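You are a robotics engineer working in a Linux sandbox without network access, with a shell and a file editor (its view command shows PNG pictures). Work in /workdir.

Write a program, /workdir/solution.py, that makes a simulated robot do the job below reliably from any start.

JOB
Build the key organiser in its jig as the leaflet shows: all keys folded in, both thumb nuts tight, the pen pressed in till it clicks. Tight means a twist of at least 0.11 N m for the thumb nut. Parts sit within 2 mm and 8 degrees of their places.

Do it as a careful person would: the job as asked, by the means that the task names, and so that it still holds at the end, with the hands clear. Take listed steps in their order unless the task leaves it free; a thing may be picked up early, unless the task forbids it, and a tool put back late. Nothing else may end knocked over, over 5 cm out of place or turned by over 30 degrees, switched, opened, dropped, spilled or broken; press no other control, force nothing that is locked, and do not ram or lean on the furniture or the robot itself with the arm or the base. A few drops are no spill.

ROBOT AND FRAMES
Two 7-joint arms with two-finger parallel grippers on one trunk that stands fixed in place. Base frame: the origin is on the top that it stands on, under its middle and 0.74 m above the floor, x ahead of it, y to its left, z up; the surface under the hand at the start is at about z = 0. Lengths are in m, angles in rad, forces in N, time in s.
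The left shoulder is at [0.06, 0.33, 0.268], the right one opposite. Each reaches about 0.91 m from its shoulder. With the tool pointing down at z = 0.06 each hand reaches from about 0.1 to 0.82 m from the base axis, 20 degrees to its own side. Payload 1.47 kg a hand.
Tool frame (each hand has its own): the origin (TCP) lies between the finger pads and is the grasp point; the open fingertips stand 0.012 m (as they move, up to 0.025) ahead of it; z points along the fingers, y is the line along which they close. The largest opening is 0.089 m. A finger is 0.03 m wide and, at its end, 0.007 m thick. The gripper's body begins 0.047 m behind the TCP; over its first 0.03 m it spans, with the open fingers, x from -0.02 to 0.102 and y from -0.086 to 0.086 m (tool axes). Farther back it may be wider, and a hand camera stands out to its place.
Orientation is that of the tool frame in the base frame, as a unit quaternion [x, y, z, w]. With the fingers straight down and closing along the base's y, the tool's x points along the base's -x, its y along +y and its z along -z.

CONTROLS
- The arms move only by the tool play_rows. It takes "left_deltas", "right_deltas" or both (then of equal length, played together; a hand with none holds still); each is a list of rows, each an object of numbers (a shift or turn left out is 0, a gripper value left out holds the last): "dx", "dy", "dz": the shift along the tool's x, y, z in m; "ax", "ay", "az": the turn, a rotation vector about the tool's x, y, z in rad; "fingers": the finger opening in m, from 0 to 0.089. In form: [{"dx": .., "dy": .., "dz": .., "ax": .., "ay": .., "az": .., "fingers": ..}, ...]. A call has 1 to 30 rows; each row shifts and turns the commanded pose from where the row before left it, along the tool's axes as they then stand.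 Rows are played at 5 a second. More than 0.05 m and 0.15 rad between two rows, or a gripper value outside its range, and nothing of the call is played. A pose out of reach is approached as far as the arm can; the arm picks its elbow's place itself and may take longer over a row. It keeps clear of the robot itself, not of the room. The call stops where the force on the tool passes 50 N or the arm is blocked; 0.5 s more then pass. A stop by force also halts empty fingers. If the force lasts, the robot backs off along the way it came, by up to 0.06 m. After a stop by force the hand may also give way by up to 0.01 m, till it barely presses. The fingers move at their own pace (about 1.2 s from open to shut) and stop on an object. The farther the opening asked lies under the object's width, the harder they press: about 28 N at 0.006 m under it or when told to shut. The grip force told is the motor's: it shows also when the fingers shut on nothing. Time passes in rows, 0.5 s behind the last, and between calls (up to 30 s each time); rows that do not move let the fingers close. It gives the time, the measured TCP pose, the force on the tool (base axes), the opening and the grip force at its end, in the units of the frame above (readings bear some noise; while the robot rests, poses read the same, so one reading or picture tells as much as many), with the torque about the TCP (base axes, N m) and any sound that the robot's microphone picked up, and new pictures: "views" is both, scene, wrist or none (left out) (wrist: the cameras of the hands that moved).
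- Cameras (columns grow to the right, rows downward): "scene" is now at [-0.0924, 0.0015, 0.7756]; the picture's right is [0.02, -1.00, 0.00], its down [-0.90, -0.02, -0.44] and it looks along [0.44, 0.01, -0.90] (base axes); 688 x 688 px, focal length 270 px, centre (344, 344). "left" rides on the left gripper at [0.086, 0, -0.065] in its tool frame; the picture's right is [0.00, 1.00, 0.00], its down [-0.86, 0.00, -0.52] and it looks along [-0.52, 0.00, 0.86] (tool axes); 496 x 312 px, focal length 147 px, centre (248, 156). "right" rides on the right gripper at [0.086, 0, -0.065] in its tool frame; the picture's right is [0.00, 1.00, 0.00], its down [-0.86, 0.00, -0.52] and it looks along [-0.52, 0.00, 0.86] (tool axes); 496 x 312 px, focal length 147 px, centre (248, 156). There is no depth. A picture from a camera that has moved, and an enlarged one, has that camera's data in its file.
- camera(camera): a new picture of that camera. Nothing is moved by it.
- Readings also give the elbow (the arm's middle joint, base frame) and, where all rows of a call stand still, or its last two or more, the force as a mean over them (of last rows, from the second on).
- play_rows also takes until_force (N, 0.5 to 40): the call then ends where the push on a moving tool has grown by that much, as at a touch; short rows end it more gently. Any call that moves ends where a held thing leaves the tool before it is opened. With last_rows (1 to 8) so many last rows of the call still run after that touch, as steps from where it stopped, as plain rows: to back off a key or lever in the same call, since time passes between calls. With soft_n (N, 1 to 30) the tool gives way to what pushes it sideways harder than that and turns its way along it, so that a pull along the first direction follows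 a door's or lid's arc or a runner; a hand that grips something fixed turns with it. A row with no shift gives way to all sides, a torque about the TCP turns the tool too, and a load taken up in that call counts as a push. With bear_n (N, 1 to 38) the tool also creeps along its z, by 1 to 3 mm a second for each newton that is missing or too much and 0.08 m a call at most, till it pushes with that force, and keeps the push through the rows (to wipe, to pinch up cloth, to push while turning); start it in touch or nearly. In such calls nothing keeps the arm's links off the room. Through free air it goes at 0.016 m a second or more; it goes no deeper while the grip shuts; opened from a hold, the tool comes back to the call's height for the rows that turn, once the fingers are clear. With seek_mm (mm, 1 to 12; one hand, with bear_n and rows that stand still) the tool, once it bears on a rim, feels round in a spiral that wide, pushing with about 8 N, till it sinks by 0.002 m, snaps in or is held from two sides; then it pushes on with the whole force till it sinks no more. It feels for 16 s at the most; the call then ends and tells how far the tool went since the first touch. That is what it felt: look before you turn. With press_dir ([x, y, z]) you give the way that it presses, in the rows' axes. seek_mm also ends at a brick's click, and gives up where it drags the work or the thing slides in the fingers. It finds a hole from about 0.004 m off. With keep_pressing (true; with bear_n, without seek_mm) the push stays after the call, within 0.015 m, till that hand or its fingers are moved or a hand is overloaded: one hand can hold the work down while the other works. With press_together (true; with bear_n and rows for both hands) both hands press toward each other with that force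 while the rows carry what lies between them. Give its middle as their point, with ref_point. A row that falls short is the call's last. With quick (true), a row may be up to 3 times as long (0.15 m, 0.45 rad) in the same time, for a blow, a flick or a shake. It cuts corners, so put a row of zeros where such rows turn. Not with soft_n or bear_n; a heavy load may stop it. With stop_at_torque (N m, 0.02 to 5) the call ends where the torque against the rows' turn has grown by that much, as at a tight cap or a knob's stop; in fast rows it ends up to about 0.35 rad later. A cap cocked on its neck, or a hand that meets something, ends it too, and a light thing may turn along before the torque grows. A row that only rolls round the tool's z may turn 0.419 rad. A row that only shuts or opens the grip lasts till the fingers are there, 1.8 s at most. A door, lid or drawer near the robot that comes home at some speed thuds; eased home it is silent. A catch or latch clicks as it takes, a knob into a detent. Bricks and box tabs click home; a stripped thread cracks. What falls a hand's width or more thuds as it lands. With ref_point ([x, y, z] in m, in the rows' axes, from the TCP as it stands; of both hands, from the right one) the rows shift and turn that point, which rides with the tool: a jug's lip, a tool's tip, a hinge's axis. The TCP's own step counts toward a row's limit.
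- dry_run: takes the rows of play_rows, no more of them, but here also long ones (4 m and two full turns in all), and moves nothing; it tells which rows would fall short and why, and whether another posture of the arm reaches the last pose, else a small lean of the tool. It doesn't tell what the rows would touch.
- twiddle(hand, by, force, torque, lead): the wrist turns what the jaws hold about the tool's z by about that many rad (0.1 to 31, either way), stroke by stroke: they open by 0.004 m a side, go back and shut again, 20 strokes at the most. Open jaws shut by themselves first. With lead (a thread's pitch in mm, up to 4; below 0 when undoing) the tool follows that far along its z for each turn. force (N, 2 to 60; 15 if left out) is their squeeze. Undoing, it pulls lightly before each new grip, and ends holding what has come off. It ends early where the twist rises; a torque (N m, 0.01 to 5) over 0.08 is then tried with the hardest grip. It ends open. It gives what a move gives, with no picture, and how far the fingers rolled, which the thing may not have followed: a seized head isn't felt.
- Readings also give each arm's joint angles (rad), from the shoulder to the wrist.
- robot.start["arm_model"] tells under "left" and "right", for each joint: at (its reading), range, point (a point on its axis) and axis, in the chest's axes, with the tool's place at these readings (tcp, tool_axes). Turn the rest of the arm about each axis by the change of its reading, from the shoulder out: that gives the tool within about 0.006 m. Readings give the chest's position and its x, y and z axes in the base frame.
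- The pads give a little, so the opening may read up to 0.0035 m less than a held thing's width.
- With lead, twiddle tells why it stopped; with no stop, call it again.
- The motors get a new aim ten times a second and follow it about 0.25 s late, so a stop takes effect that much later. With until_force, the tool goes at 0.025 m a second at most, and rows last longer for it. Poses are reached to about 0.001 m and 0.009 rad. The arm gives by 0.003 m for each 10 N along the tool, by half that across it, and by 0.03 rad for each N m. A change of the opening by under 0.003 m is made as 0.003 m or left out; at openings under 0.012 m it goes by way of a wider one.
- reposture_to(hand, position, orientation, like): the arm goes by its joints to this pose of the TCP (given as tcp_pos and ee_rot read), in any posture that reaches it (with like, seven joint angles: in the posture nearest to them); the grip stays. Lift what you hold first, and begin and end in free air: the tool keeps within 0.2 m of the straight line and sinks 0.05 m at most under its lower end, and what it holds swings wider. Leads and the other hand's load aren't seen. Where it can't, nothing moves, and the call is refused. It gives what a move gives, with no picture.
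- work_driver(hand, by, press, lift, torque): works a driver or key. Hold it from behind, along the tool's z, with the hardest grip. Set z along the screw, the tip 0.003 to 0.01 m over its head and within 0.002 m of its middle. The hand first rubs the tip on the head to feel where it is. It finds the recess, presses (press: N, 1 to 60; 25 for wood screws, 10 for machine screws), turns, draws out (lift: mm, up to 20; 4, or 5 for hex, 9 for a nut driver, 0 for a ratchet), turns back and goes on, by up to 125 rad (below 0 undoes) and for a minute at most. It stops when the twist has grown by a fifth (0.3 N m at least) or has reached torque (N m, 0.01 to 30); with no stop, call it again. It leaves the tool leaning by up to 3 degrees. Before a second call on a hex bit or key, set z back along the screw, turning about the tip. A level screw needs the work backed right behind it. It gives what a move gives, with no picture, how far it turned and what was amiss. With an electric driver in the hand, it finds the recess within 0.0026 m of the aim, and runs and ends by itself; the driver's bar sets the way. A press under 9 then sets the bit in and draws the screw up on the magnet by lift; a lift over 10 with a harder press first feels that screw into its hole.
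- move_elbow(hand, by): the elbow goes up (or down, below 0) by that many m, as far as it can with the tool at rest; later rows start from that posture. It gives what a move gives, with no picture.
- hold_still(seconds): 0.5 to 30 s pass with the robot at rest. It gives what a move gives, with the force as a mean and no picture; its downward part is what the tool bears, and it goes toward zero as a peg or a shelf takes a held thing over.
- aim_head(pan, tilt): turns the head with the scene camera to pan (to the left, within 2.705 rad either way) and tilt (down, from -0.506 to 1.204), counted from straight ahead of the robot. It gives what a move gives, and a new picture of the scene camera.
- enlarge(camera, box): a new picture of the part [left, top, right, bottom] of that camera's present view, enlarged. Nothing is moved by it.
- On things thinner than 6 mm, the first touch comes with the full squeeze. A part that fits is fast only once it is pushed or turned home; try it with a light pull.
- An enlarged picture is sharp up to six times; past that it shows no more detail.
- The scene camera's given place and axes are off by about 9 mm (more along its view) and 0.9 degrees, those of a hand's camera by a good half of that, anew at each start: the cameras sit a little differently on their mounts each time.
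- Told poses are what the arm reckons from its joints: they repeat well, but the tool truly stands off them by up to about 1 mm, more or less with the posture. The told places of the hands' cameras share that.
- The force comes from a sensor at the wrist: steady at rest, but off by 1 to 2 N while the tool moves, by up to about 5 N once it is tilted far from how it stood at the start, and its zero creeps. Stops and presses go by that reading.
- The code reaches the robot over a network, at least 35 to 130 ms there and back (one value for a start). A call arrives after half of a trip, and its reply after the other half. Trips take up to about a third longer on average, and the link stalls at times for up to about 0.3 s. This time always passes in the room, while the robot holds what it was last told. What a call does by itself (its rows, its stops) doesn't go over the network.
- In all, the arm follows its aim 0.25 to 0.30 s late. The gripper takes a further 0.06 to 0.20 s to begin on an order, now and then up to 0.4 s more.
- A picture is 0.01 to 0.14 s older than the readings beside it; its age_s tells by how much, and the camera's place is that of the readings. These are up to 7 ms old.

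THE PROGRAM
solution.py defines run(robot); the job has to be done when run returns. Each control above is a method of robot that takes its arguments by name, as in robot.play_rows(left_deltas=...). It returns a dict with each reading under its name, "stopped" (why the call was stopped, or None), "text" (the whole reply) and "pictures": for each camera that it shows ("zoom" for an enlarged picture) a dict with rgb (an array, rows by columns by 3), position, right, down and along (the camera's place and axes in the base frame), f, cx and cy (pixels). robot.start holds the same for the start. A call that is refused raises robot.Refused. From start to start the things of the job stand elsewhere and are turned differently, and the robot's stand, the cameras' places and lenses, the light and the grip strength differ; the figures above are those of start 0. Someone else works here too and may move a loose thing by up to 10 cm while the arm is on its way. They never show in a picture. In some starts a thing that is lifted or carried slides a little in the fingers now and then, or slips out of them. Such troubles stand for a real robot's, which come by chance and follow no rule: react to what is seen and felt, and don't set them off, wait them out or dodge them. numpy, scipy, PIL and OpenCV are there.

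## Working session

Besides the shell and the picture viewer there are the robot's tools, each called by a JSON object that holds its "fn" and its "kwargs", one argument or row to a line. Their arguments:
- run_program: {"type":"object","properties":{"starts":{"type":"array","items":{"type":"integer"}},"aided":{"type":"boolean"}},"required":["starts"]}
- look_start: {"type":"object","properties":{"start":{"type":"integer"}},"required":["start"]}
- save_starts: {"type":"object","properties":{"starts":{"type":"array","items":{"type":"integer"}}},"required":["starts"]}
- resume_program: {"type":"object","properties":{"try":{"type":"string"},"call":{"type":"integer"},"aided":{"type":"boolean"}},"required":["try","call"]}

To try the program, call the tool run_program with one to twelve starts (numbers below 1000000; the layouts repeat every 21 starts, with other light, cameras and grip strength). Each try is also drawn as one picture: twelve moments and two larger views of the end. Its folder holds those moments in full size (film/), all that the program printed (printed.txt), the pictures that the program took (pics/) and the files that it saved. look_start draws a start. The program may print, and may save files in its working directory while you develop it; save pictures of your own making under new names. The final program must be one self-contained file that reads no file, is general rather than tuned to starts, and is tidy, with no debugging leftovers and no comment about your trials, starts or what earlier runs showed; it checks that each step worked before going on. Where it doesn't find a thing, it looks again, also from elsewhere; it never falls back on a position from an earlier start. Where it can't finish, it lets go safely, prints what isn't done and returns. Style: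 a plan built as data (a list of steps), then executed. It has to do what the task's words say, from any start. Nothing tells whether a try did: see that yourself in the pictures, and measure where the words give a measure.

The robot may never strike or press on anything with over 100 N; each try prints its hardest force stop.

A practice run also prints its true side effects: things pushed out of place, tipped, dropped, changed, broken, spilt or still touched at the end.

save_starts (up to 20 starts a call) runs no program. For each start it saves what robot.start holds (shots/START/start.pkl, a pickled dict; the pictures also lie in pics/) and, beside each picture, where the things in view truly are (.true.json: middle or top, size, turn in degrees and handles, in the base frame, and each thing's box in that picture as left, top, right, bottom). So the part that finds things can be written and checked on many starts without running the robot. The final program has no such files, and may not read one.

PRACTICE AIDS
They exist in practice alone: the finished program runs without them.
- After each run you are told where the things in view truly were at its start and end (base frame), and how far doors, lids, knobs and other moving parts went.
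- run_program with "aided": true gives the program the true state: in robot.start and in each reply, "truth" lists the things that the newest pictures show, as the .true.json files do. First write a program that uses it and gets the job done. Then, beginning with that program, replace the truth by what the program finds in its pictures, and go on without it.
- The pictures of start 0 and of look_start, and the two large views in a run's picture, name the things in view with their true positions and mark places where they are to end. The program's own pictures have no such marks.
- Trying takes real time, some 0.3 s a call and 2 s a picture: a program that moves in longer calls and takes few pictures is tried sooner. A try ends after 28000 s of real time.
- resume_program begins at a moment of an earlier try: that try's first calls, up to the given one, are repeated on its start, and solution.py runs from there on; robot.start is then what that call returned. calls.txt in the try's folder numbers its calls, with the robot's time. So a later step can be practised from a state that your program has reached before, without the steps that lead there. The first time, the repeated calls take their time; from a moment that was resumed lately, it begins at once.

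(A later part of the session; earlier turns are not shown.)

View /workdir/pics/m.png

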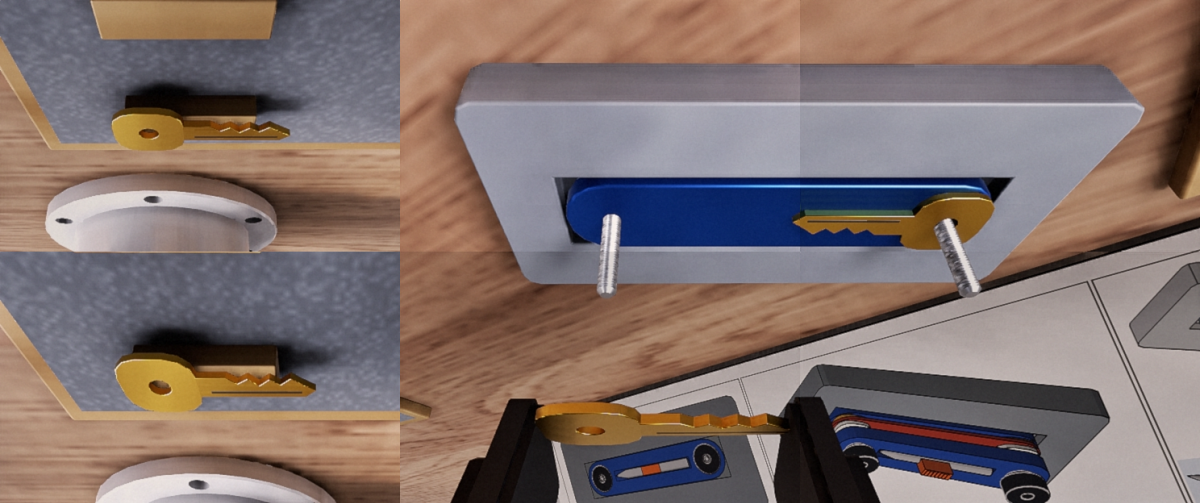

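```bash
cd /workdir; wc -l src/*.py solution.py; cat src/j_job.py
```

```text
   262 src/a_geom.py
   101 src/b_parts.py
   323 src/c_fit.py
   283 src/d_kinds.py
    89 src/e_chain.py
   178 src/f_arm.py
   184 src/g_motion.py
   309 src/h_scene.py
   202 src/i_holds.py
   393 src/j_job.py
  2324 solution.py
  4648 total


# ---------------------------------------------------------------- the work

TIGHT, FIRM = 0.16, 0.22
PRESSES = 24, 30, 36
ATTEMPTS = 10


class Builder:
    """Fetches the parts and puts them in their places."""

    def __init__(self, robot, plan):
        self.arms = []
        self.arms += [Arm(robot, name, self.arms) for name in ("left", "right")]
        self.mover = Mover(self.arms)
        self.scene = Scene(self.arms, self.mover, [step.kind for step in plan])

    def do(self, step):
        """Does a step, trying again where something goes amiss, and tells if it is done."""
        self.mover.failures = []
        for _ in range(ATTEMPTS):
            try:
                step.method(self, self.fetch(step), step)
                return True
            except Dropped as dropped:
                print(dropped)
                self.scene.lose(dropped.thing)
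            except Trouble as trouble:
                print(trouble)
                self.mover.shun_newest()
                for arm in self.arms:
                    if arm.held:
                        arm.held.misses += 1
        return False

    def seats(self, step):
        """The equal poses of a step's part in its place."""
        return [self.scene.base @ step.seat @ spin for spin in step.kind.turns]

    # ---- getting a part into a hand

    def fetch(self, step):
        """Gets the step's part into a hand in a hold that lets it go to its place: that arm."""
        for _ in range(6):
            arm = next((arm for arm in self.arms if arm.held), None) or self.pick(self.scene.find(step.kind), step)
            if arm.held.use == LAY or arm.held.misses > 1:
                self.lay_down(arm)
            elif arm.held.use == PASS:
                self.hand_over(arm)
            else:
                return arm
        raise Trouble(f"the {step.kind.name} could not be brought into a good hold")

    def pick(self, thing, step):
        """Looks at a thing from near and takes it: the arm that holds it."""
        arm = chosen = None
        thorough = False
        for looks in range(6):
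            options = options_for(thing, self.scene.solids(thing), thorough)
            option = chosen and self.at_hand(arm, chosen, options, fussy=looks < 2)
            if option:
                self.take(arm, thing, option)
                return arm
            try:
                arm, chosen = self.go_over(options[:400 if thorough else 70], step)
            except Trouble as trouble:
                if thorough:
                    self.scene.doubt(thing)
                    raise Trouble(f"the {thing.kind.name} cannot be taken: {trouble}") from None
                thorough, chosen = True, None
                continue
            if abs(arm.gap - chosen.hold.opening) > 3 * MM:
                arm.grip(chosen.hold.opening)
            self.scene.confirm(arm, thing)
        raise Trouble(f"the {thing.kind.name} looks different each time")

    def at_hand(self, arm, chosen, options, fussy):
        """The best option that the hand, brought here for the chosen one, can take from where it is, if it is good enough."""
        leeway, dearer = ((20 * MM, 16 * DEG), 1) if fussy else ((30 * MM, 25 * DEG), 4)
        for option in options:
            if fussy and (chosen.use not in (option.use, LAY) or min(option.cost, chosen.cost) > options[0].cost + 3):
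                continue
            if (option.cost < chosen.cost + dearer and np.less(apart(option.tool, chosen.tool), leeway).all()
                    and self.mover.can_reach(arm, option.tool)):
                return option
        return None

    def go_over(self, options, step):
        """Brings a hand above the best of the options that it can carry through: the arm and the option."""
        if not options:
            raise Trouble("there is no room for the fingers")
        costs = np.array([[option.cost for option in options]] * 2)
        direct = [index for index, option in enumerate(options) if option.use == FIT]
        seats = self.seats(step)[::1 + len(step.kind.turns) // 5]
        for arm, row in zip(self.arms, costs):
            if direct:
                ends = np.array([[seat @ options[index].hold.tool] for index in direct for seat in seats])
                row[direct] += self.mover.postures(arm, ends)[1].reshape(len(direct), -1).min(1)
        stranded = [options[index]._replace(use=LAY) for index in direct]
        costs = np.c_[costs, np.array([[option.cost + 5 for option in stranded]] * 2)]
        options = options + stranded
        chains = [[hoisted(option.tool @ slid(z=-40 * MM)), option.tool @ slid(z=-14 * MM), option.tool] for option in options]
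        arm, index = self.mover.go_to_best(chains, costs)
        return arm, options[index]

    def take(self, arm, thing, option):
        """Closes the hand on a thing and lifts it."""
        arm.reach(option.tool @ slid(z=-12 * MM), gap=option.hold.opening)
        try:
            self.close_on(arm, thing, option)
        except Trouble:
            self.scene.lose(thing)
            raise
        self.scene.loose.remove(thing)
        arm.held = thing
        if not self.scene.is_threaded(thing):
            arm.move(shifted(arm.aim, 12 * MM * Z), stride=6 * MM)
            self.mover.rise(arm)

    def close_on(self, arm, thing, option):
        """Feels the last of the way to a hold and shuts the fingers; where that fails, draws back."""
        hold, back = option.hold, option.tool @ slid(z=-25 * MM)
        if arm.feel(option.tool @ slid(z=option.on_floor * 3 * MM), 3) and (inverse(arm.tool) @ option.tool)[2, 3] > 3 * MM:
            arm.move(back)
            raise Trouble(f"the fingers met something on their way to the {thing.kind.name}")
        if option.on_floor and bite(hold) < 2.5 * MM:
            arm.bear(4, gap=0)
        else:
            arm.grip(0)
        if not (0.4 * hold.width if hold.use == LAY else hold.width - 4.5 * MM) < arm.gap < hold.width + 2.5 * MM:
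            arm.grip(hold.opening)
            arm.move(back)
            raise Trouble(f"the fingers did not close on the {thing.kind.name} as they should")
        thing.grip, thing.hold, thing.use, thing.misses = inverse(arm.tool) @ thing.frame, hold, option.use, 0
        thing.grip[1, 3] -= (thing.grip @ hold.tool)[1, 3]

    def sight_held(self, arm, view):
        """Renews the grip of the thing in the hand from a picture."""
        thing = arm.held
        merit, grip = gripped(thing.shape, thing.grip, thing.hold.face.mean(0), view.seen_from(view.tool))
        if merit < 0.3:
            raise Trouble(f"the {thing.kind.name} does not sit in the fingers as it should")
        thing.grip, thing.frame = grip, view.tool @ grip

    def lay_down(self, arm):
        """Sets the thing in the hand down on a free spot of the table, as upright as may be."""
        thing, width = arm.held, arm.held.hold.width
        frame, _ = laid(thing.shape, inverse(thing.grip), width)
        reach = np.linalg.norm(thing.shape.points - thing.shape.middle, axis=1).max()
        spots = np.array([(x, y, 10 * MM) for x in np.arange(0.2, 0.42, 0.02) for y in np.arange(-0.5, 0.5, 0.02)])
        solids = self.scene.solids() + [(each.shape, each.frame) for each in self.mover.standing]
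        room = np.min([shape.distance(apply(inverse(where), spots)) for shape, where in solids], axis=0) - reach
        prices = 6 * shortfall(room, 55 * MM) + 3 * np.linalg.norm(spots - (0.33, arm.chain.shoulder[1] / 4, 0), axis=1)
        chains, costs = [], []
        for index in np.argsort(prices)[:12:2]:
            for yaw in np.arange(12) * 30 * DEG:
                place = level(spots[index] * (1, 1, 0), yaw) @ shifted(frame, -apply(frame, thing.shape.middle) * (1, 1, 0))
                tool = place @ inverse(thing.grip)
                chains.append([hoisted(tool, thing), shifted(tool, 8 * MM * Z), tool])
                room = clearances(hand(width, width + SPARE), [shifted(tool, 3 * MM * Z)], solids)[0]
                costs.append(prices[index] + 50 * shortfall(room, 2 * MM))
        _, index = self.mover.go_to_best(chains, costs, [arm])
        arm.move(chains[index][1])
        arm.feel(shifted(chains[index][2], -4 * MM * Z), 2.5)
        arm.let_go(width + SPARE)
        arm.move(arm.aim @ slid(z=-20 * MM))
        self.mover.rise(arm)
        if tilt_of(thing.frame) < 40 * DEG:
            thing.frame = righted(thing.frame)
        thing.frame = thing.kind.tidy(shifted(thing.frame, -Z * apply(thing.frame, thing.shape.points)[:, 2].min()))
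        self.scene.loose.append(thing)

    def hand_over(self, giver):
        """Passes the thing in the air to the other hand, which takes it as it must be held."""
        thing, taker = giver.held, giver.other
        first = thing.hold._replace(tool=inverse(thing.grip))
        meetings = [(frame, hold) for hold in second_holds(thing.kind, first)[:6]
                    for frame in meeting_poses(first.tool, hold.tool, -np.sign(giver.chain.shoulder[1]))]
        if not meetings:
            thing.use = LAY
            return
        takes = np.array([[frame @ hold.tool @ slid(z=-back * MM) for back in (90, 0)] for frame, hold in meetings])
        postures, costs = self.mover.postures(taker, takes)
        costs += [hold_cost(hold) + max(tool[2, 2], 0) for (_, hold), tool in zip(meetings, takes[:, 1])]
        _, index = self.mover.go_to_best([[frame @ first.tool] for frame, _ in meetings], costs, [giver])
        hold = meetings[index][1]
        self.mover.travel(taker, takes[index, 0], postures[index], beside=True)
        taker.grip(hold.opening)
        views, others = [], giver.screens(giver.tool, giver.gap)
        for aside, back in ((25 * MM, 75 * MM), (0, 35 * MM)):
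            taker.reach(thing.frame @ hold.tool @ slid(0, aside, -back))
            views.append(taker.snap(box_round(thing.shape, thing.frame, 6 * MM), 5))
        merit, frame = tracked(thing.shape, thing.frame, views, NEARLY * 0.6, others)
        frame = aligned(thing.kind, frame if merit > 0.3 else thing.frame, views, others)
        taken = Thing(thing.kind, refine(thing.shape, frame, views, (1.5, 0.8, 0.6), others, thing.frame, KNOWN))
        taker.reach(taken.frame @ hold.tool @ slid(z=-14 * MM))
        self.close_on(taker, taken, Option(0, FIT, hold, taken.frame @ hold.tool, False))
        giver.let_go(first.width + SPARE)
        taker.held = taken
        giver.move(giver.aim @ slid(z=-80 * MM))
        taker.move(taker.aim @ slid(z=-40 * MM))

    # ---- putting a part in its place

    def present(self, arm, step):
        """Holds the part beside and above its place and sees both in one picture: the tool's pose for that place."""
        thing, scene = arm.held, self.scene
        for _ in range(3):
            chains, costs = [], []
            for seat in self.seats(step):
                goal = seat @ inverse(thing.grip)
                above = hoisted(shifted(goal, (step.entry + 16) * MM * Z), thing)
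                hidden, tool = min((self.hindrance(arm, above @ slid(x * MM, y * MM)) + math.hypot(x, y) / 150, (x, y))
                                   for x in (0, -20, -40) for y in (0, 25, -25, 36, -36))
                chains.append([hoisted(above @ slid(*np.array(tool) * MM), thing), shifted(goal, step.entry * MM * Z), goal])
                costs.append(hidden)
            self.mover.go_to_best(chains, costs, [arm])
            view = arm.snap(np.vstack([box_round(JIG, scene.jig.frame, 2 * MM), box_round(thing.shape, thing.frame, 4 * MM)]), 4)
            self.sight_held(arm, view)
            if scene.sight_jig(view):
                return self.goal_for(arm, step)
            print("the jig is not where it was")
            scene.find_jig()
        raise Trouble("the jig cannot be made out from near")

    def hindrance(self, arm, tool):
        """The share of the posts' tops that the camera would not see from this pose."""
        points = apply(self.scene.base, POSTS.skin[POSTS.skin[:, 2] > 22 * MM][::3])
        return 3 * (1 - arm.sight(tool).shows(points, [(arm.held.shape, tool @ arm.held.grip)], 15).mean())

    def goal_for(self, arm, step):
        thing = arm.held
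        seat = min(self.seats(step), key=lambda each: apart(each, thing.frame)[1])
        if thing.kind.round:
            seat = pose(seat[:3, 3], righted(thing.frame)[:3, :3])
        return seat @ inverse(thing.grip)

    def lower(self, arm, step, force):
        """Lowers the part into its place till it touches: how far above its seat it then is, in mm."""
        goal = self.present(arm, step)
        arm.reach(shifted(goal, (step.entry + 13) * MM * Z))
        arm.feel(shifted(goal, -2.5 * MM * Z), force)
        return self.height(arm, step)

    def height(self, arm, step):
        return (arm.held.frame[2, 3] - self.seats(step)[0][2, 3]) / MM

    def release(self, arm):
        """Opens the hand and draws it back."""
        thing = arm.let_go(arm.held.hold.width + 10 * MM)
        self.draw_back(arm)
        return thing

    def draw_back(self, arm):
        arm.move(arm.tool @ slid(z=-12 * MM), hoisted(arm.tool @ slid(z=-45 * MM)))

    def inspect(self, arm, step, thing):
        """Books a part as built if a picture, or else two from different sides, show it in its place."""
        scene, views = self.scene, []
        scene.book(thing, min(self.seats(step), key=lambda each: apart(each, thing.frame)[1]))
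        for _ in range(2):
            arm = self.look_down_at(thing.centre, yaw_of(arm.tool)) if views else arm
            views.append(arm.snap(box_round(JIG, scene.jig.frame, 2 * MM), 4))
            scene.sight_jig(views[-1])
            if scene.is_seated(thing, views[-1]):
                return
        seen = recognise(thing.kind, thing.frame, views, ROUGHLY, scene.screens(thing))
        if seen.merit < CONFIRMED or not any(lies_at(seen, seat) for seat in self.seats(step)):
            scene.unbook(thing, seen)
            raise Trouble(f"the {thing.kind.name} does not lie as it should")

    def look_down_at(self, place, unlike):
        yaws = np.arange(12) * 30 * DEG
        goals = [[down_at(np.r_[place[:2], 0.11], yaw)] for yaw in yaws]
        return self.mover.go_to_best(goals, 2 - 2 * np.cos(yaws - unlike))[0]

    def drop_in(self, arm, step):
        """For the post scale, which goes into the pocket as far as the fingers let it and sinks the rest."""
        if self.lower(arm, step, 3) > step.entry - 0.55 and arm.held.misses:
            arm.bear(6, seek_mm=2)
        if self.height(arm, step) > step.entry - 0.55:
            arm.move(shifted(arm.aim, 10 * MM * Z))
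            raise Trouble("the post scale caught on the pocket's rim")
        self.inspect(arm, step, self.release(arm))

    def slide_on(self, arm, step):
        """For parts that go down over the posts; one that lands on a post's top feels round for it."""
        thing, firm = arm.held, bite(arm.held.hold) > 2.5 * MM
        early = self.lower(arm, step, 5 if firm else 2.5) - step.entry
        if early > -4 and firm:
            arm.bear(6, seek_mm=3)
        if self.height(arm, step) > step.entry - 4:
            thing.grip = inverse(arm.tool) @ shifted(thing.frame, -np.clip(early + 0.4, -2.5, 2.5) * MM * Z)
            arm.move(shifted(arm.aim, 10 * MM * Z))
            raise Trouble(f"the {step.kind.name} missed the post")
        self.inspect(arm, step, self.release(arm))

    def screw_on(self, arm, step):
        """Sets a nut on its post, turns it down till it is tight, and makes sure of that with a firmer twist."""
        if not self.scene.is_threaded(arm.held):
            if self.lower(arm, step, 3) > step.entry - 1:
                arm.bear(6, seek_mm=2)
            else:
                arm.bear(4)
        place = self.goal_for(arm, step)[:3, 3] + 1.5 * MM * Z
        nut, arm.held = arm.held, None
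        for _ in range(6):
            tight = arm.twiddle(31, TIGHT) and (arm.twiddle(1, FIRM) or arm.twiddle(1, TIGHT))
            if tight or arm.gap < nut.hold.width + 4 * MM:
                break
            arm.move(pose(place, righted(arm.aim @ FINGERS_DOWN)[:3, :3]) @ FINGERS_DOWN)
        self.draw_back(arm)
        if not tight:
            raise Dropped(nut)
        self.inspect(arm, step, nut)

    def press_in(self, arm, step):
        """Presses the pen into its slot till it clicks: by its tab, and failing that with shut fingers."""
        arm.clicked = False
        if self.lower(arm, step, 3) > step.entry + 4:
            arm.move(shifted(arm.aim, 10 * MM * Z))
            raise Trouble("the pen came down on a nut")
        arm.bear(PRESSES[0], seek_mm=3)
        pen = self.release(arm)
        if not arm.clicked:
            self.inspect(arm, step, pen)
            if not self.push_home(pen):
                self.scene.unbook(pen, Thing(A_PEN, pen.frame, SURE))
                raise Trouble("the pen did not click")

    def push_home(self, pen):
        """Presses on the tab of the pen in its slot, ever harder, and tells if it clicked."""
        tools = [pen.frame @ spin @ slid(z=TAB_TOP * MM + fingertip(0)) @ FINGERS_DOWN for spin in pen.kind.turns]
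        arm, index = self.mover.go_to_best([[hoisted(tool), tool] for tool in tools])
        arm.clicked = False
        arm.grip(0)
        arm.reach(shifted(tools[index], 8 * MM * Z))
        arm.feel(shifted(tools[index], -2 * MM * Z), 2)
        for force in PRESSES:
            if not arm.clicked:
                arm.bear(force)
        self.draw_back(arm)
        return arm.clicked

    def finish(self):
        """Sets down what is still held and takes both hands clear."""
        for arm in self.arms:
            try:
                if arm.held:
                    self.lay_down(arm)
                arm.move(shifted(arm.aim, Z * max(0.15 - arm.aim[2, 3], 0.001)))
            except (Trouble, Dropped) as trouble:
                print(trouble)


# ---------------------------------------------------------------- the plan

Step = namedtuple("Step", "words kind seat entry method")


def seat_at(post, height):
    """A pose on the post scale, in mm: on one of its posts with x pointing inward, or (post 0) in its middle."""
    return level(np.array([post * POST_AT, 0, height]) * MM, math.pi * (post > 0))


def over_posts(words, kind, height, posts=(0,)):
    return [Step(words, kind, seat_at(post, height), POST_TOP - height, Builder.slide_on) for post in posts]


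PLAN = [
    Step("lay the post scale in the jig's pocket", A_POST_SCALE, seat_at(0, 0), 4.6, Builder.drop_in),
    *over_posts("put a brass key on its post, folded in", A_BRASS_KEY, 6.8, (1, -1)),
    *over_posts("put the liner on the posts", A_LINER, 9.0),
    *over_posts("put a steel key on its post, folded in", A_STEEL_KEY, 11.0, (1, -1)),
    *over_posts("put a spacer ring on its post", A_RING, 13.2, (1, -1)),
    *over_posts("put the pen scale on the posts, slot up", A_PEN_SCALE, 16.2),
    *[Step("screw a thumb nut on tight", A_NUT, seat_at(post, 30.2), 7.8, Builder.screw_on) for post in (1, -1)],
    Step("press the pen in till it clicks", A_PEN, seat_at(0, 22.7), 4.5, Builder.press_in),
]


def run(robot):
    builder, left = Builder(robot, PLAN), list(PLAN)
    try:
        builder.scene.survey()
        while left and builder.do(left[0]):
            print("done:", left.pop(0).words)
    except Trouble as trouble:
        print(trouble)
    builder.finish()
    for step in left:
        print("NOT DONE:", step.words)
```

```bash
cd /workdir; cat src/i_holds.py src/b_parts.py
```

```text
# ---------------------------------------------------------------- ways to hold the parts

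FIT, PASS, LAY = "goes to its place", "is passed to the other hand", "is laid down elsewhere"
Hold = namedtuple("Hold", "tool width opening face cost use")
Option = namedtuple("Option", "cost use hold tool on_floor")
MOST_LEAN, LAYING_LEANS = 52 * DEG, (38, 25, 12, 0)
LEAST_BITE, SPARE = 1.3 * MM, 13 * MM
ACROSS, ALONG, ROUND = attitudes([0, 180]), attitudes([90, 270]), attitudes(range(0, 360, 30))
OVERTURNED = attitudes([0, 180], (180, 0))
LEANS, ANY_LEAN = (0, 15, -15, 26, -26, 36, -36), range(-180, 180, 10)
SLIDES = (0, 4, -4, 7, -7, 9, -9, 11, -11, 13, -13)


@lru_cache(maxsize=None)
def hand(width, opening):
    """The room that the hand takes while its fingers close from opening to width."""
    shape = Shape()
    for side in (1, -1):
        for half, inner, outer, end, radius in ((16, 0.5, 6.9, 0, 3.6), (8, 6.9, 13.9, -6.4, 7.9)):
            outline = [*oblong(2 * half, 90, radius, y=end - 45, steps=3)[:8], (half, end - 45), (-half, end - 45)]
            shape.solid([(x, side * (gap / MM / 2 + y), fingertip(gap) / MM + z)
                         for gap in (width, opening) for y in (inner, outer) for x, z in outline])
    return shape.join(linkage(opening), np.eye(4)).join(BULK, np.eye(4))


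def bite(hold):
    """How far within the pads' edges the held face reaches."""
    x, _, z = apply(inverse(hold.tool), hold.face).T
    run = np.array([x[-2] - x[0], z[-2] - z[0]])
    slant = np.abs(unit(run)).sum() if np.linalg.norm(run) > 3 * MM else 1
    return slant * np.minimum(15 * MM - np.abs(x), fingertip(hold.width) - 1.5 * MM - z).max()


def holds(width, at, patch, ways, depth, leans=LEANS, slides=SLIDES, cost=0.0, floor=None, use=PASS):
    """Holds on two faces that lie width apart, all in mm and degrees.

    The faces' patch is so long and high round the point at. Each way turns the tool about that point, a lean turns
    it about the line of closing, a slide shifts it sideways, and the fingertips pass the point by depth at most.
    Holds with a floor, a height that the fingers end above, are those in which the thing can go to its place."""
    tip, result = fingertip(width * MM), []
    face = np.array([(u, 0, v) for u in np.linspace(-0.5, 0.5, 41) for v in (-0.5, 0.5)]) * np.insert(patch, 1, 0) * MM
    ends = np.array([(x, 0, z) for x, z in oblong(32, 20, 3.6, y=tip / MM - 10)]) * MM
    for way, lean, slide in itertools.product(ways, leans, slides):
        frame = pose(np.array(at) * MM, way)
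        tool = frame @ FINGERS_DOWN @ spun(Y, lean * DEG) @ slid(slide * MM, 0, depth * MM - tip)
        price = cost + abs(slide) / 25
        if floor is not None:
            tool = shifted(tool, Z * max(floor * MM - apply(tool, ends)[:, 2].min(), 0))
            price += abs(lean) / 35
        result.append(Hold(tool, width * MM, width * MM + SPARE, apply(frame, face), price, use if floor is None else FIT))
    return [hold for hold in result if bite(hold) > LEAST_BITE]


def plate_holds(height, depth, ways=ACROSS, **options):
    return [hold for x in (0, 14, -14, 28, -28, 42, -42)
            for hold in holds(26, (x, 0, height), (12, 2), ways, depth, slides=(0, 10, -10), cost=abs(x) / 60, **options)]


def rough_holds(thing):
    """Holds on a thing's outermost points wherever two of them face each other: good enough to lay it elsewhere."""
    result = []
    for yaw, lean in itertools.product(range(0, 360, 15), (0, 22, -22, 40, -40)):
        frame = inverse(thing.frame) @ down_at(thing.centre, yaw * DEG) @ spun(Y, lean * DEG)
        points = apply(inverse(frame), thing.shape.edges[:, :3])
        for x in np.arange(points[:, 0].min() - 11 * MM, points[:, 0].max() + 12 * MM, 4 * MM):
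            between = points[np.abs(points[:, 0] - x) < 16 * MM]
            low, high = between[:, 1].min(), between[:, 1].max()
            one, other = (between[np.abs(between[:, 1] - side) < 0.6 * MM] for side in (low, high))
            width = max(round((high - low) / MM), 2) * MM
            skews = np.linalg.norm((one[:, None] - other)[..., ::2], axis=-1) / width
            depths = np.maximum(one[:, None, 2], other[:, 2])
            i, j = np.unravel_index(np.argmin(skews + depths / (8 * MM)), skews.shape)
            touch = np.array([(one[i, 0] + other[j, 0]) / 2, (low + high) / 2, depths[i, j]])
            if skews[i, j] < 0.75 and width < 70 * MM:
                tool = frame @ slid(x, touch[1], touch[2] + 5 * MM - fingertip(width))
                cost = 1 + 2 * skews[i, j] + np.linalg.norm(touch) / (50 * MM)
                result.append(Hold(tool, width, width + SPARE, apply(frame, [touch, touch]), cost, LAY))
    return [hold for hold in result if bite(hold) > LEAST_BITE]


def key_holds(ways, **options):
    return (holds(22, (0, 0, 1.1), (6, 2.2), ways, 5.5, **options)
            + holds(7.8, (28, 0, 1.1), (12, 2.2), ways, 4, cost=1.2, **options))


KEY_HOLDS = (key_holds(ACROSS, floor=-4.4) + key_holds(OVERTURNED)
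             + holds(54.8, (16.4, -1, 1.1), (1, 2.2), ALONG, 5.5, slides=SLIDES[:7], cost=1.5, floor=-4.4))
HOLDS = {
    A_POST_SCALE: (plate_holds(5, 3, floor=2) + plate_holds(1, 5, OVERTURNED)
                   + [hold for x in (POST_AT, -POST_AT)
                      for hold in holds(5, (x, 0, 24), (2, 4), ROUND, 10, slides=(0,), cost=1.6, floor=8)
                      + holds(5, (x, 0, 22), (2, 4), ALONG, 10, ANY_LEAN, (0, 8, -8), cost=1.6)]),
    A_BRASS_KEY: KEY_HOLDS,
    A_STEEL_KEY: KEY_HOLDS,
    A_LINER: plate_holds(1, 5.5, floor=-4.5),
    A_RING: holds(18, (0, 0, 1.5), (1, 3), ROUND, 5, floor=-3.5),
    A_PEN_SCALE: (plate_holds(7, 7, floor=0) + plate_holds(1, 7, OVERTURNED)
                  + holds(8, (0, 0, 4), (12, 20), attitudes([0, 180], (90, 0), (-90, 0)), 3, cost=1)),
    A_NUT: (holds(19.6, (0, 0, 3), (1, 2), ROUND, 6, (0,), (0,), floor=-3)
            + holds(19.6, (0, 0, 2), (1, 2), ROUND, 5, ANY_LEAN, (0, 5, -5, 9, -9), use=LAY)
            + holds(12, (0, 0, 0), (6, 6), attitudes(range(0, 360, 90)) @ turn(Y, 90 * DEG) @ turn(Z, 90 * DEG), 4,
                    slides=(0,), cost=2, use=LAY)),
    A_PEN: (holds(6, (0, 0, 8.5), (10, 2), ACROSS, 4, slides=(0, 8, -8), floor=4.5)
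            + holds(62, (-1.1, 0, 0), (0, 0), ALONG, 6, ANY_LEAN)),
}


def clearances(shape, tools, solids):
    """The least room between the shape, at each of these poses, and the solids or the table."""
    tools, middle = np.array(tools), np.mean(tools, axis=0)[:3, 3]
    own = shape.points @ tools[:, :3, :3].transpose(0, 2, 1) + tools[:, None, :3, 3]
    room = own[..., 2].min(1)
    for solid, frame in solids:
        points = apply(frame, solid.skin)
        points = points[np.linalg.norm(points - middle, axis=1) < 0.11]
        if len(points):
            local = ((points - tools[:, None, :3, 3]) @ tools[:, :3, :3]).astype(np.float32)
            room = np.min([room, shape.distance(local).min(1), solid.distance(apply(inverse(frame), own)).min(1)], axis=0)
    return room


def laid(shape, tool, width):
    """The shape's pose on the table, as near upright as a hand at this pose on it can set it down, and a cost.

    That counts the tilt that is left and how far the shape is still to fall because the fingers touch first."""
    choices = []
    for lean in LAYING_LEANS:
        excess = max(math.acos(np.clip(-tool[2, 2], -1, 1)) - lean * DEG, 0)
        frame = spun(unit(np.cross(tool[:3, 2], -Z) + 1e-6 * tool[:3, 1]), excess)
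        own = apply(frame, shape.points)[:, 2].min()
        fall = max(own - apply(frame @ tool, hand(width, width).points)[:, 2].min(), 0)
        choices.append((shifted(frame, Z * (fall - own)), (excess / (25 * DEG)) ** 2 / (1 + excess) + fall / (3 * MM)))
    return min(choices, key=lambda choice: choice[1])


def cleared(frame, candidates, solids, spare, wanted=0.0):
    """Those of the holds that keep a bite when drawn up out of the solids, so drawn up, with the room round them."""
    result = []
    for width in sorted({hold.width for hold in candidates}):
        group, shape = [hold for hold in candidates if hold.width == width], hand(width, width + spare)
        for _ in range(5):
            if not group:
                break
            rooms = clearances(shape, [frame @ hold.tool for hold in group], solids) - wanted
            free = [(hold._replace(opening=width + spare), room) for hold, room in zip(group, rooms) if room > -0.05 * MM]
            if free:
                above = clearances(shape, [shifted(frame @ hold.tool, 3 * MM * Z) for hold, _ in free], solids)
                result += [(hold, room, side_room) for (hold, room), side_room in zip(free, above)]
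            group = [hold._replace(tool=shifted(hold.tool, -room * frame[2, :3]))
                     for hold, room in zip(group, rooms) if room <= -0.05 * MM]
            group = [hold for hold in group if bite(hold) > LEAST_BITE]
    return result


def hold_cost(hold):
    return hold.cost + 3 * MM / bite(hold) - 0.5


def second_holds(kind, first):
    """The holds in which the other hand can take over a thing from the first hold, the best first."""
    frame = slid(z=1)
    giver = [(hand(first.width, first.width + SPARE), frame @ first.tool)]
    takes = [hold for hold in HOLDS[kind] if hold.use == FIT and hold.tool[:3, 2] @ first.tool[:3, 2] < 0.4]
    return sorted((hold for hold, _, _ in cleared(frame, takes, giver, SPARE, 3.5 * MM) if bite(hold) > 2.4 * MM), key=hold_cost)


def options_for(thing, solids, thorough):
    """The holds that can be taken on a thing where it lies, the best of each direction, and what to do after each.

    Unless it is to be thorough, the search ends as soon as there are some good ones."""
    options, best = [], {}
    usable = [hold for hold in HOLDS[thing.kind] if (thing.frame @ hold.tool)[2, 2] < -math.cos(MOST_LEAN)]
    for group in ([hold for hold in usable if hold.use == FIT], [hold for hold in usable if hold.use != FIT], None):
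        for spare, extra in ((SPARE, 0), (SPARE / 2, 1)):
            if thorough or sum(option.cost < (2.5 if option.use == FIT else 2) for option in options) < 4:
                for hold, room, side_room in cleared(thing.frame, rough_holds(thing) if group is None else group, solids, spare):
                    tool = thing.frame @ hold.tool
                    cost = (hold_cost(hold) + extra + 2 * shortfall(side_room, 2.4 * MM)
                            + (math.acos(min(-tool[2, 2], 1)) / (50 * DEG)) ** 2)
                    options.append(Option(cost, hold.use, hold, tool, room < 0.8 * MM))
    for option in sorted(options, key=lambda each: each.cost):
        best.setdefault((option.use, tuple(option.hold.tool[:3, :3].round(2).ravel() + 0)), option)
    return sorted((planned(thing, option) for option in best.values()), key=lambda each: each.cost)


def planned(thing, option):
    """Adds to an option's cost what has to follow it."""
    if option.use == FIT:
        return option
    for hold in second_holds(thing.kind, option.hold)[:1] if option.use == PASS else ():
        return option._replace(cost=option.cost + hold_cost(hold) + 2)
    return option._replace(use=LAY, cost=option.cost + 4 + laid(thing.shape, option.hold.tool, option.hold.width)[1])


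def meeting_poses(first, second, side):
    """Poses in the air for a thing on which two tools lie so, with the second one toward that side of the robot."""
    across = unit(first[:3, 2] - second[:3, 2])
    facing = Rotation.align_vectors([side * Y], [across])[0].as_matrix()
    return [pose((x, 0, 0.2), turn(Z, yaw * DEG) @ turn(Y, spin * DEG) @ facing)
            for x in (0.24, 0.32) for yaw in (0, 25, -25) for spin in range(0, 360, 30)]


# ---------------------------------------------------------------- the kit and the gripper

POST_AT, POST_TOP, TAB_TOP = 47, 32, 10
PLATE = oblong(120, 26, 13, steps=5)
SLOT_OUTLINE = oblong(67.4, 7.7)
KEY_OUTLINE = [(10.8, 4), (9.9, 7.3), (7.3, 9.9), (3.7, 11), (-3.7, 11), (-7.3, 9.9), (-9.9, 7.3), (-11, 3.7),
               (-11, -3.7), (-9.9, -7.3), (-7.3, -9.9), (-3.7, -11), (3.7, -11), (7.3, -9.9), (9.9, -7.3),
               (10.8, -4), (41.1, -4), (43.9, -1.3), (37, 3.7), (34, 1.1), (31, 3.3), (28, 0.8), (24.9, 3.6),
               (22, 1.5), (19.2, 4)]


def holed_plate(thickness):
    shape = Shape().prism(PLATE, 0, thickness)
    for x in (POST_AT, -POST_AT):
        shape.well(circle(3.1, x), 0, thickness)
    return shape


def posts():
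    shape, profile = Shape(1.0), ((2.5, 6), (2.5, POST_TOP - 1), (1.6, POST_TOP))
    for x in (POST_AT, -POST_AT):
        shape.loft([np.c_[circle(radius, x, 16), np.full(16, z)] for radius, z in profile], paint=2)
    return shape


def barrel():
    """The pen without its tab, along x with its tip ahead."""
    profile = ((2.3, -32.5), (3, -31.8), (3, 22.3), (0.4, 32.4))
    return Shape(1.2).loft([np.c_[np.full(16, x), circle(radius, sides=16)] for radius, x in profile])


def parts_board(stands):
    """A board with its felt, whose rim is looked for, and the little stands that carry the parts."""
    shape = Shape(8.0).prism(oblong(157.4, 197.6), 7.9, 8).only(lambda x, y, z: z > 7.95)
    shape.block(oblong(170, 210), 0, 7.7)
    for length, width, x, y, top in stands:
        shape.block(oblong(length, width, x=x, y=y), 8, top)
    return shape


def finger():
    """The finger on the tool's +y side, from the end of its pad's face."""
    shape = Shape(1.5)
    for width, inner, outer, end, radius, length in ((29, 0, 2, -1.2, 2.3, 40), (32, 2, 6.9, 0, 3.6, 42),
                                                     (15.9, 6.9, 13.9, -6.4, 7.9, 52)):
        x, z = oblong(width, length, radius, y=end - length / 2, steps=3).T
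        shape.loft([np.c_[x, np.full(len(x), y), z] for y in (outer, inner)])
    points, owners = shape.edges[:, :3], shape.edges[:, 14]
    buried = [((points @ planes[:, :3].T + planes[:, 3]).max(1) < 0.3 * MM) & (owners != index)
              for index, planes in enumerate(shape.solids)]
    shape.edges[:, 12] = 0
    return shape.only(lambda x, y, z: (z > -34) & ~np.any(buried, axis=0))


KEY_STANDS = [(36, 11, -28, y, 16) for y in (-30, -75)]
PLATE_STANDS = [(8, 21, x, y, 16) for y in (70, 20) for x in (25, -25)]
BRASS_BOARD = parts_board(KEY_STANDS + PLATE_STANDS + [(11, 11, 48, y, 16) for y in (-30, -75)])
STEEL_BOARD = parts_board(KEY_STANDS + PLATE_STANDS[:2] + [(77, 5, 0, y, 13) for y in (13.5, 26.5)]
                          + [(5, 18, x, 20, 13) for x in (36, -36)])
BOARD = parts_board([])
LEAFLET = Shape(10.0).loft([[(x, y, z) for y, z in ((-96, 0), (96, 0), (-48, 265), (-52, 265))] for x in (-210, 210)])
JIG = Shape(3.0).prism(oblong(159.4, 71.4, 5), 0, 18).well(oblong(121.2, 27.2), 13.4, 18, through=False)
POSTS = posts()
POST_SCALE = Shape().prism(PLATE, 0, 6).join(POSTS, np.eye(4))
KEY = Shape(1.2).prism(KEY_OUTLINE, 0, 2.2).well(circle(3.1), 0, 2.2)
LINER = holed_plate(2)
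RING = Shape(1.2).prism(circle(8.85), 0, 3).well(circle(3.1), 0, 3)
PEN_SCALE = holed_plate(8).well(SLOT_OUTLINE, 3.5, 8, through=False)
SLOT = Shape().block(PLATE, 0, 8).well(SLOT_OUTLINE, 3.5, 8, through=False).only(lambda x, y, z: z > 7)
NUT = (Shape(1.2).prism(circle(7), -6, -2.1).only(lambda x, y, z: z < -2.2)
       .prism(circle(9.8), -2.1, 6).well(circle(2.6), -6, 6, through=False))
ON_NUT = np.array([(x, y, 6) for radius in (4.2, 5.6, 7, 8.4) for x, y in circle(radius, sides=20)]) * MM
BARREL = barrel()
PEN = barrel().join(Shape(0.8).prism(oblong(15.4, 6, 0.4, steps=2), 2.8, TAB_TOP), np.eye(4))
WITHIN_TAB = np.array(list(itertools.product(np.linspace(-8, 8, 33), (-1.5, 1.5), (3.3, 6.5, 9.2)))) * MM
FINGER = finger()
PALM = Shape().block(oblong(60, 90, x=8), -100, -47)
FOOT = Shape().block(circle(82), 0, 65).block(circle(56), 65, 320)
BULK = Shape().block(oblong(128, 80, x=42), -110, -47).block(oblong(90, 90, 30, steps=1), -300, -100)


def fingertip(gap):
    """How far the fingertips stand ahead of the tool's origin at this opening."""
    return (math.sqrt(55 ** 2 - (gap / MM / 2 - 8.95) ** 2) - 30.24) * MM


def fingers(gap):
    side = slid(0, gap / 2, fingertip(gap))
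    return Shape().join(FINGER, side).join(FINGER, spun(Z, math.pi) @ side)


def linkage(gap):
    """The bars that carry the fingers."""
    half, tip = gap / MM / 2, fingertip(gap) / MM
    shape = Shape()
    for side in (1, -1):
        section = [(half + 2, tip - 42), (half + 16, tip - 36), (min(half + 54, 87), -38), (45, -75), (10, -50)]
        shape.solid([(x, side * y, z) for y, z in section for x in (-18, 18)])
    return shape
```

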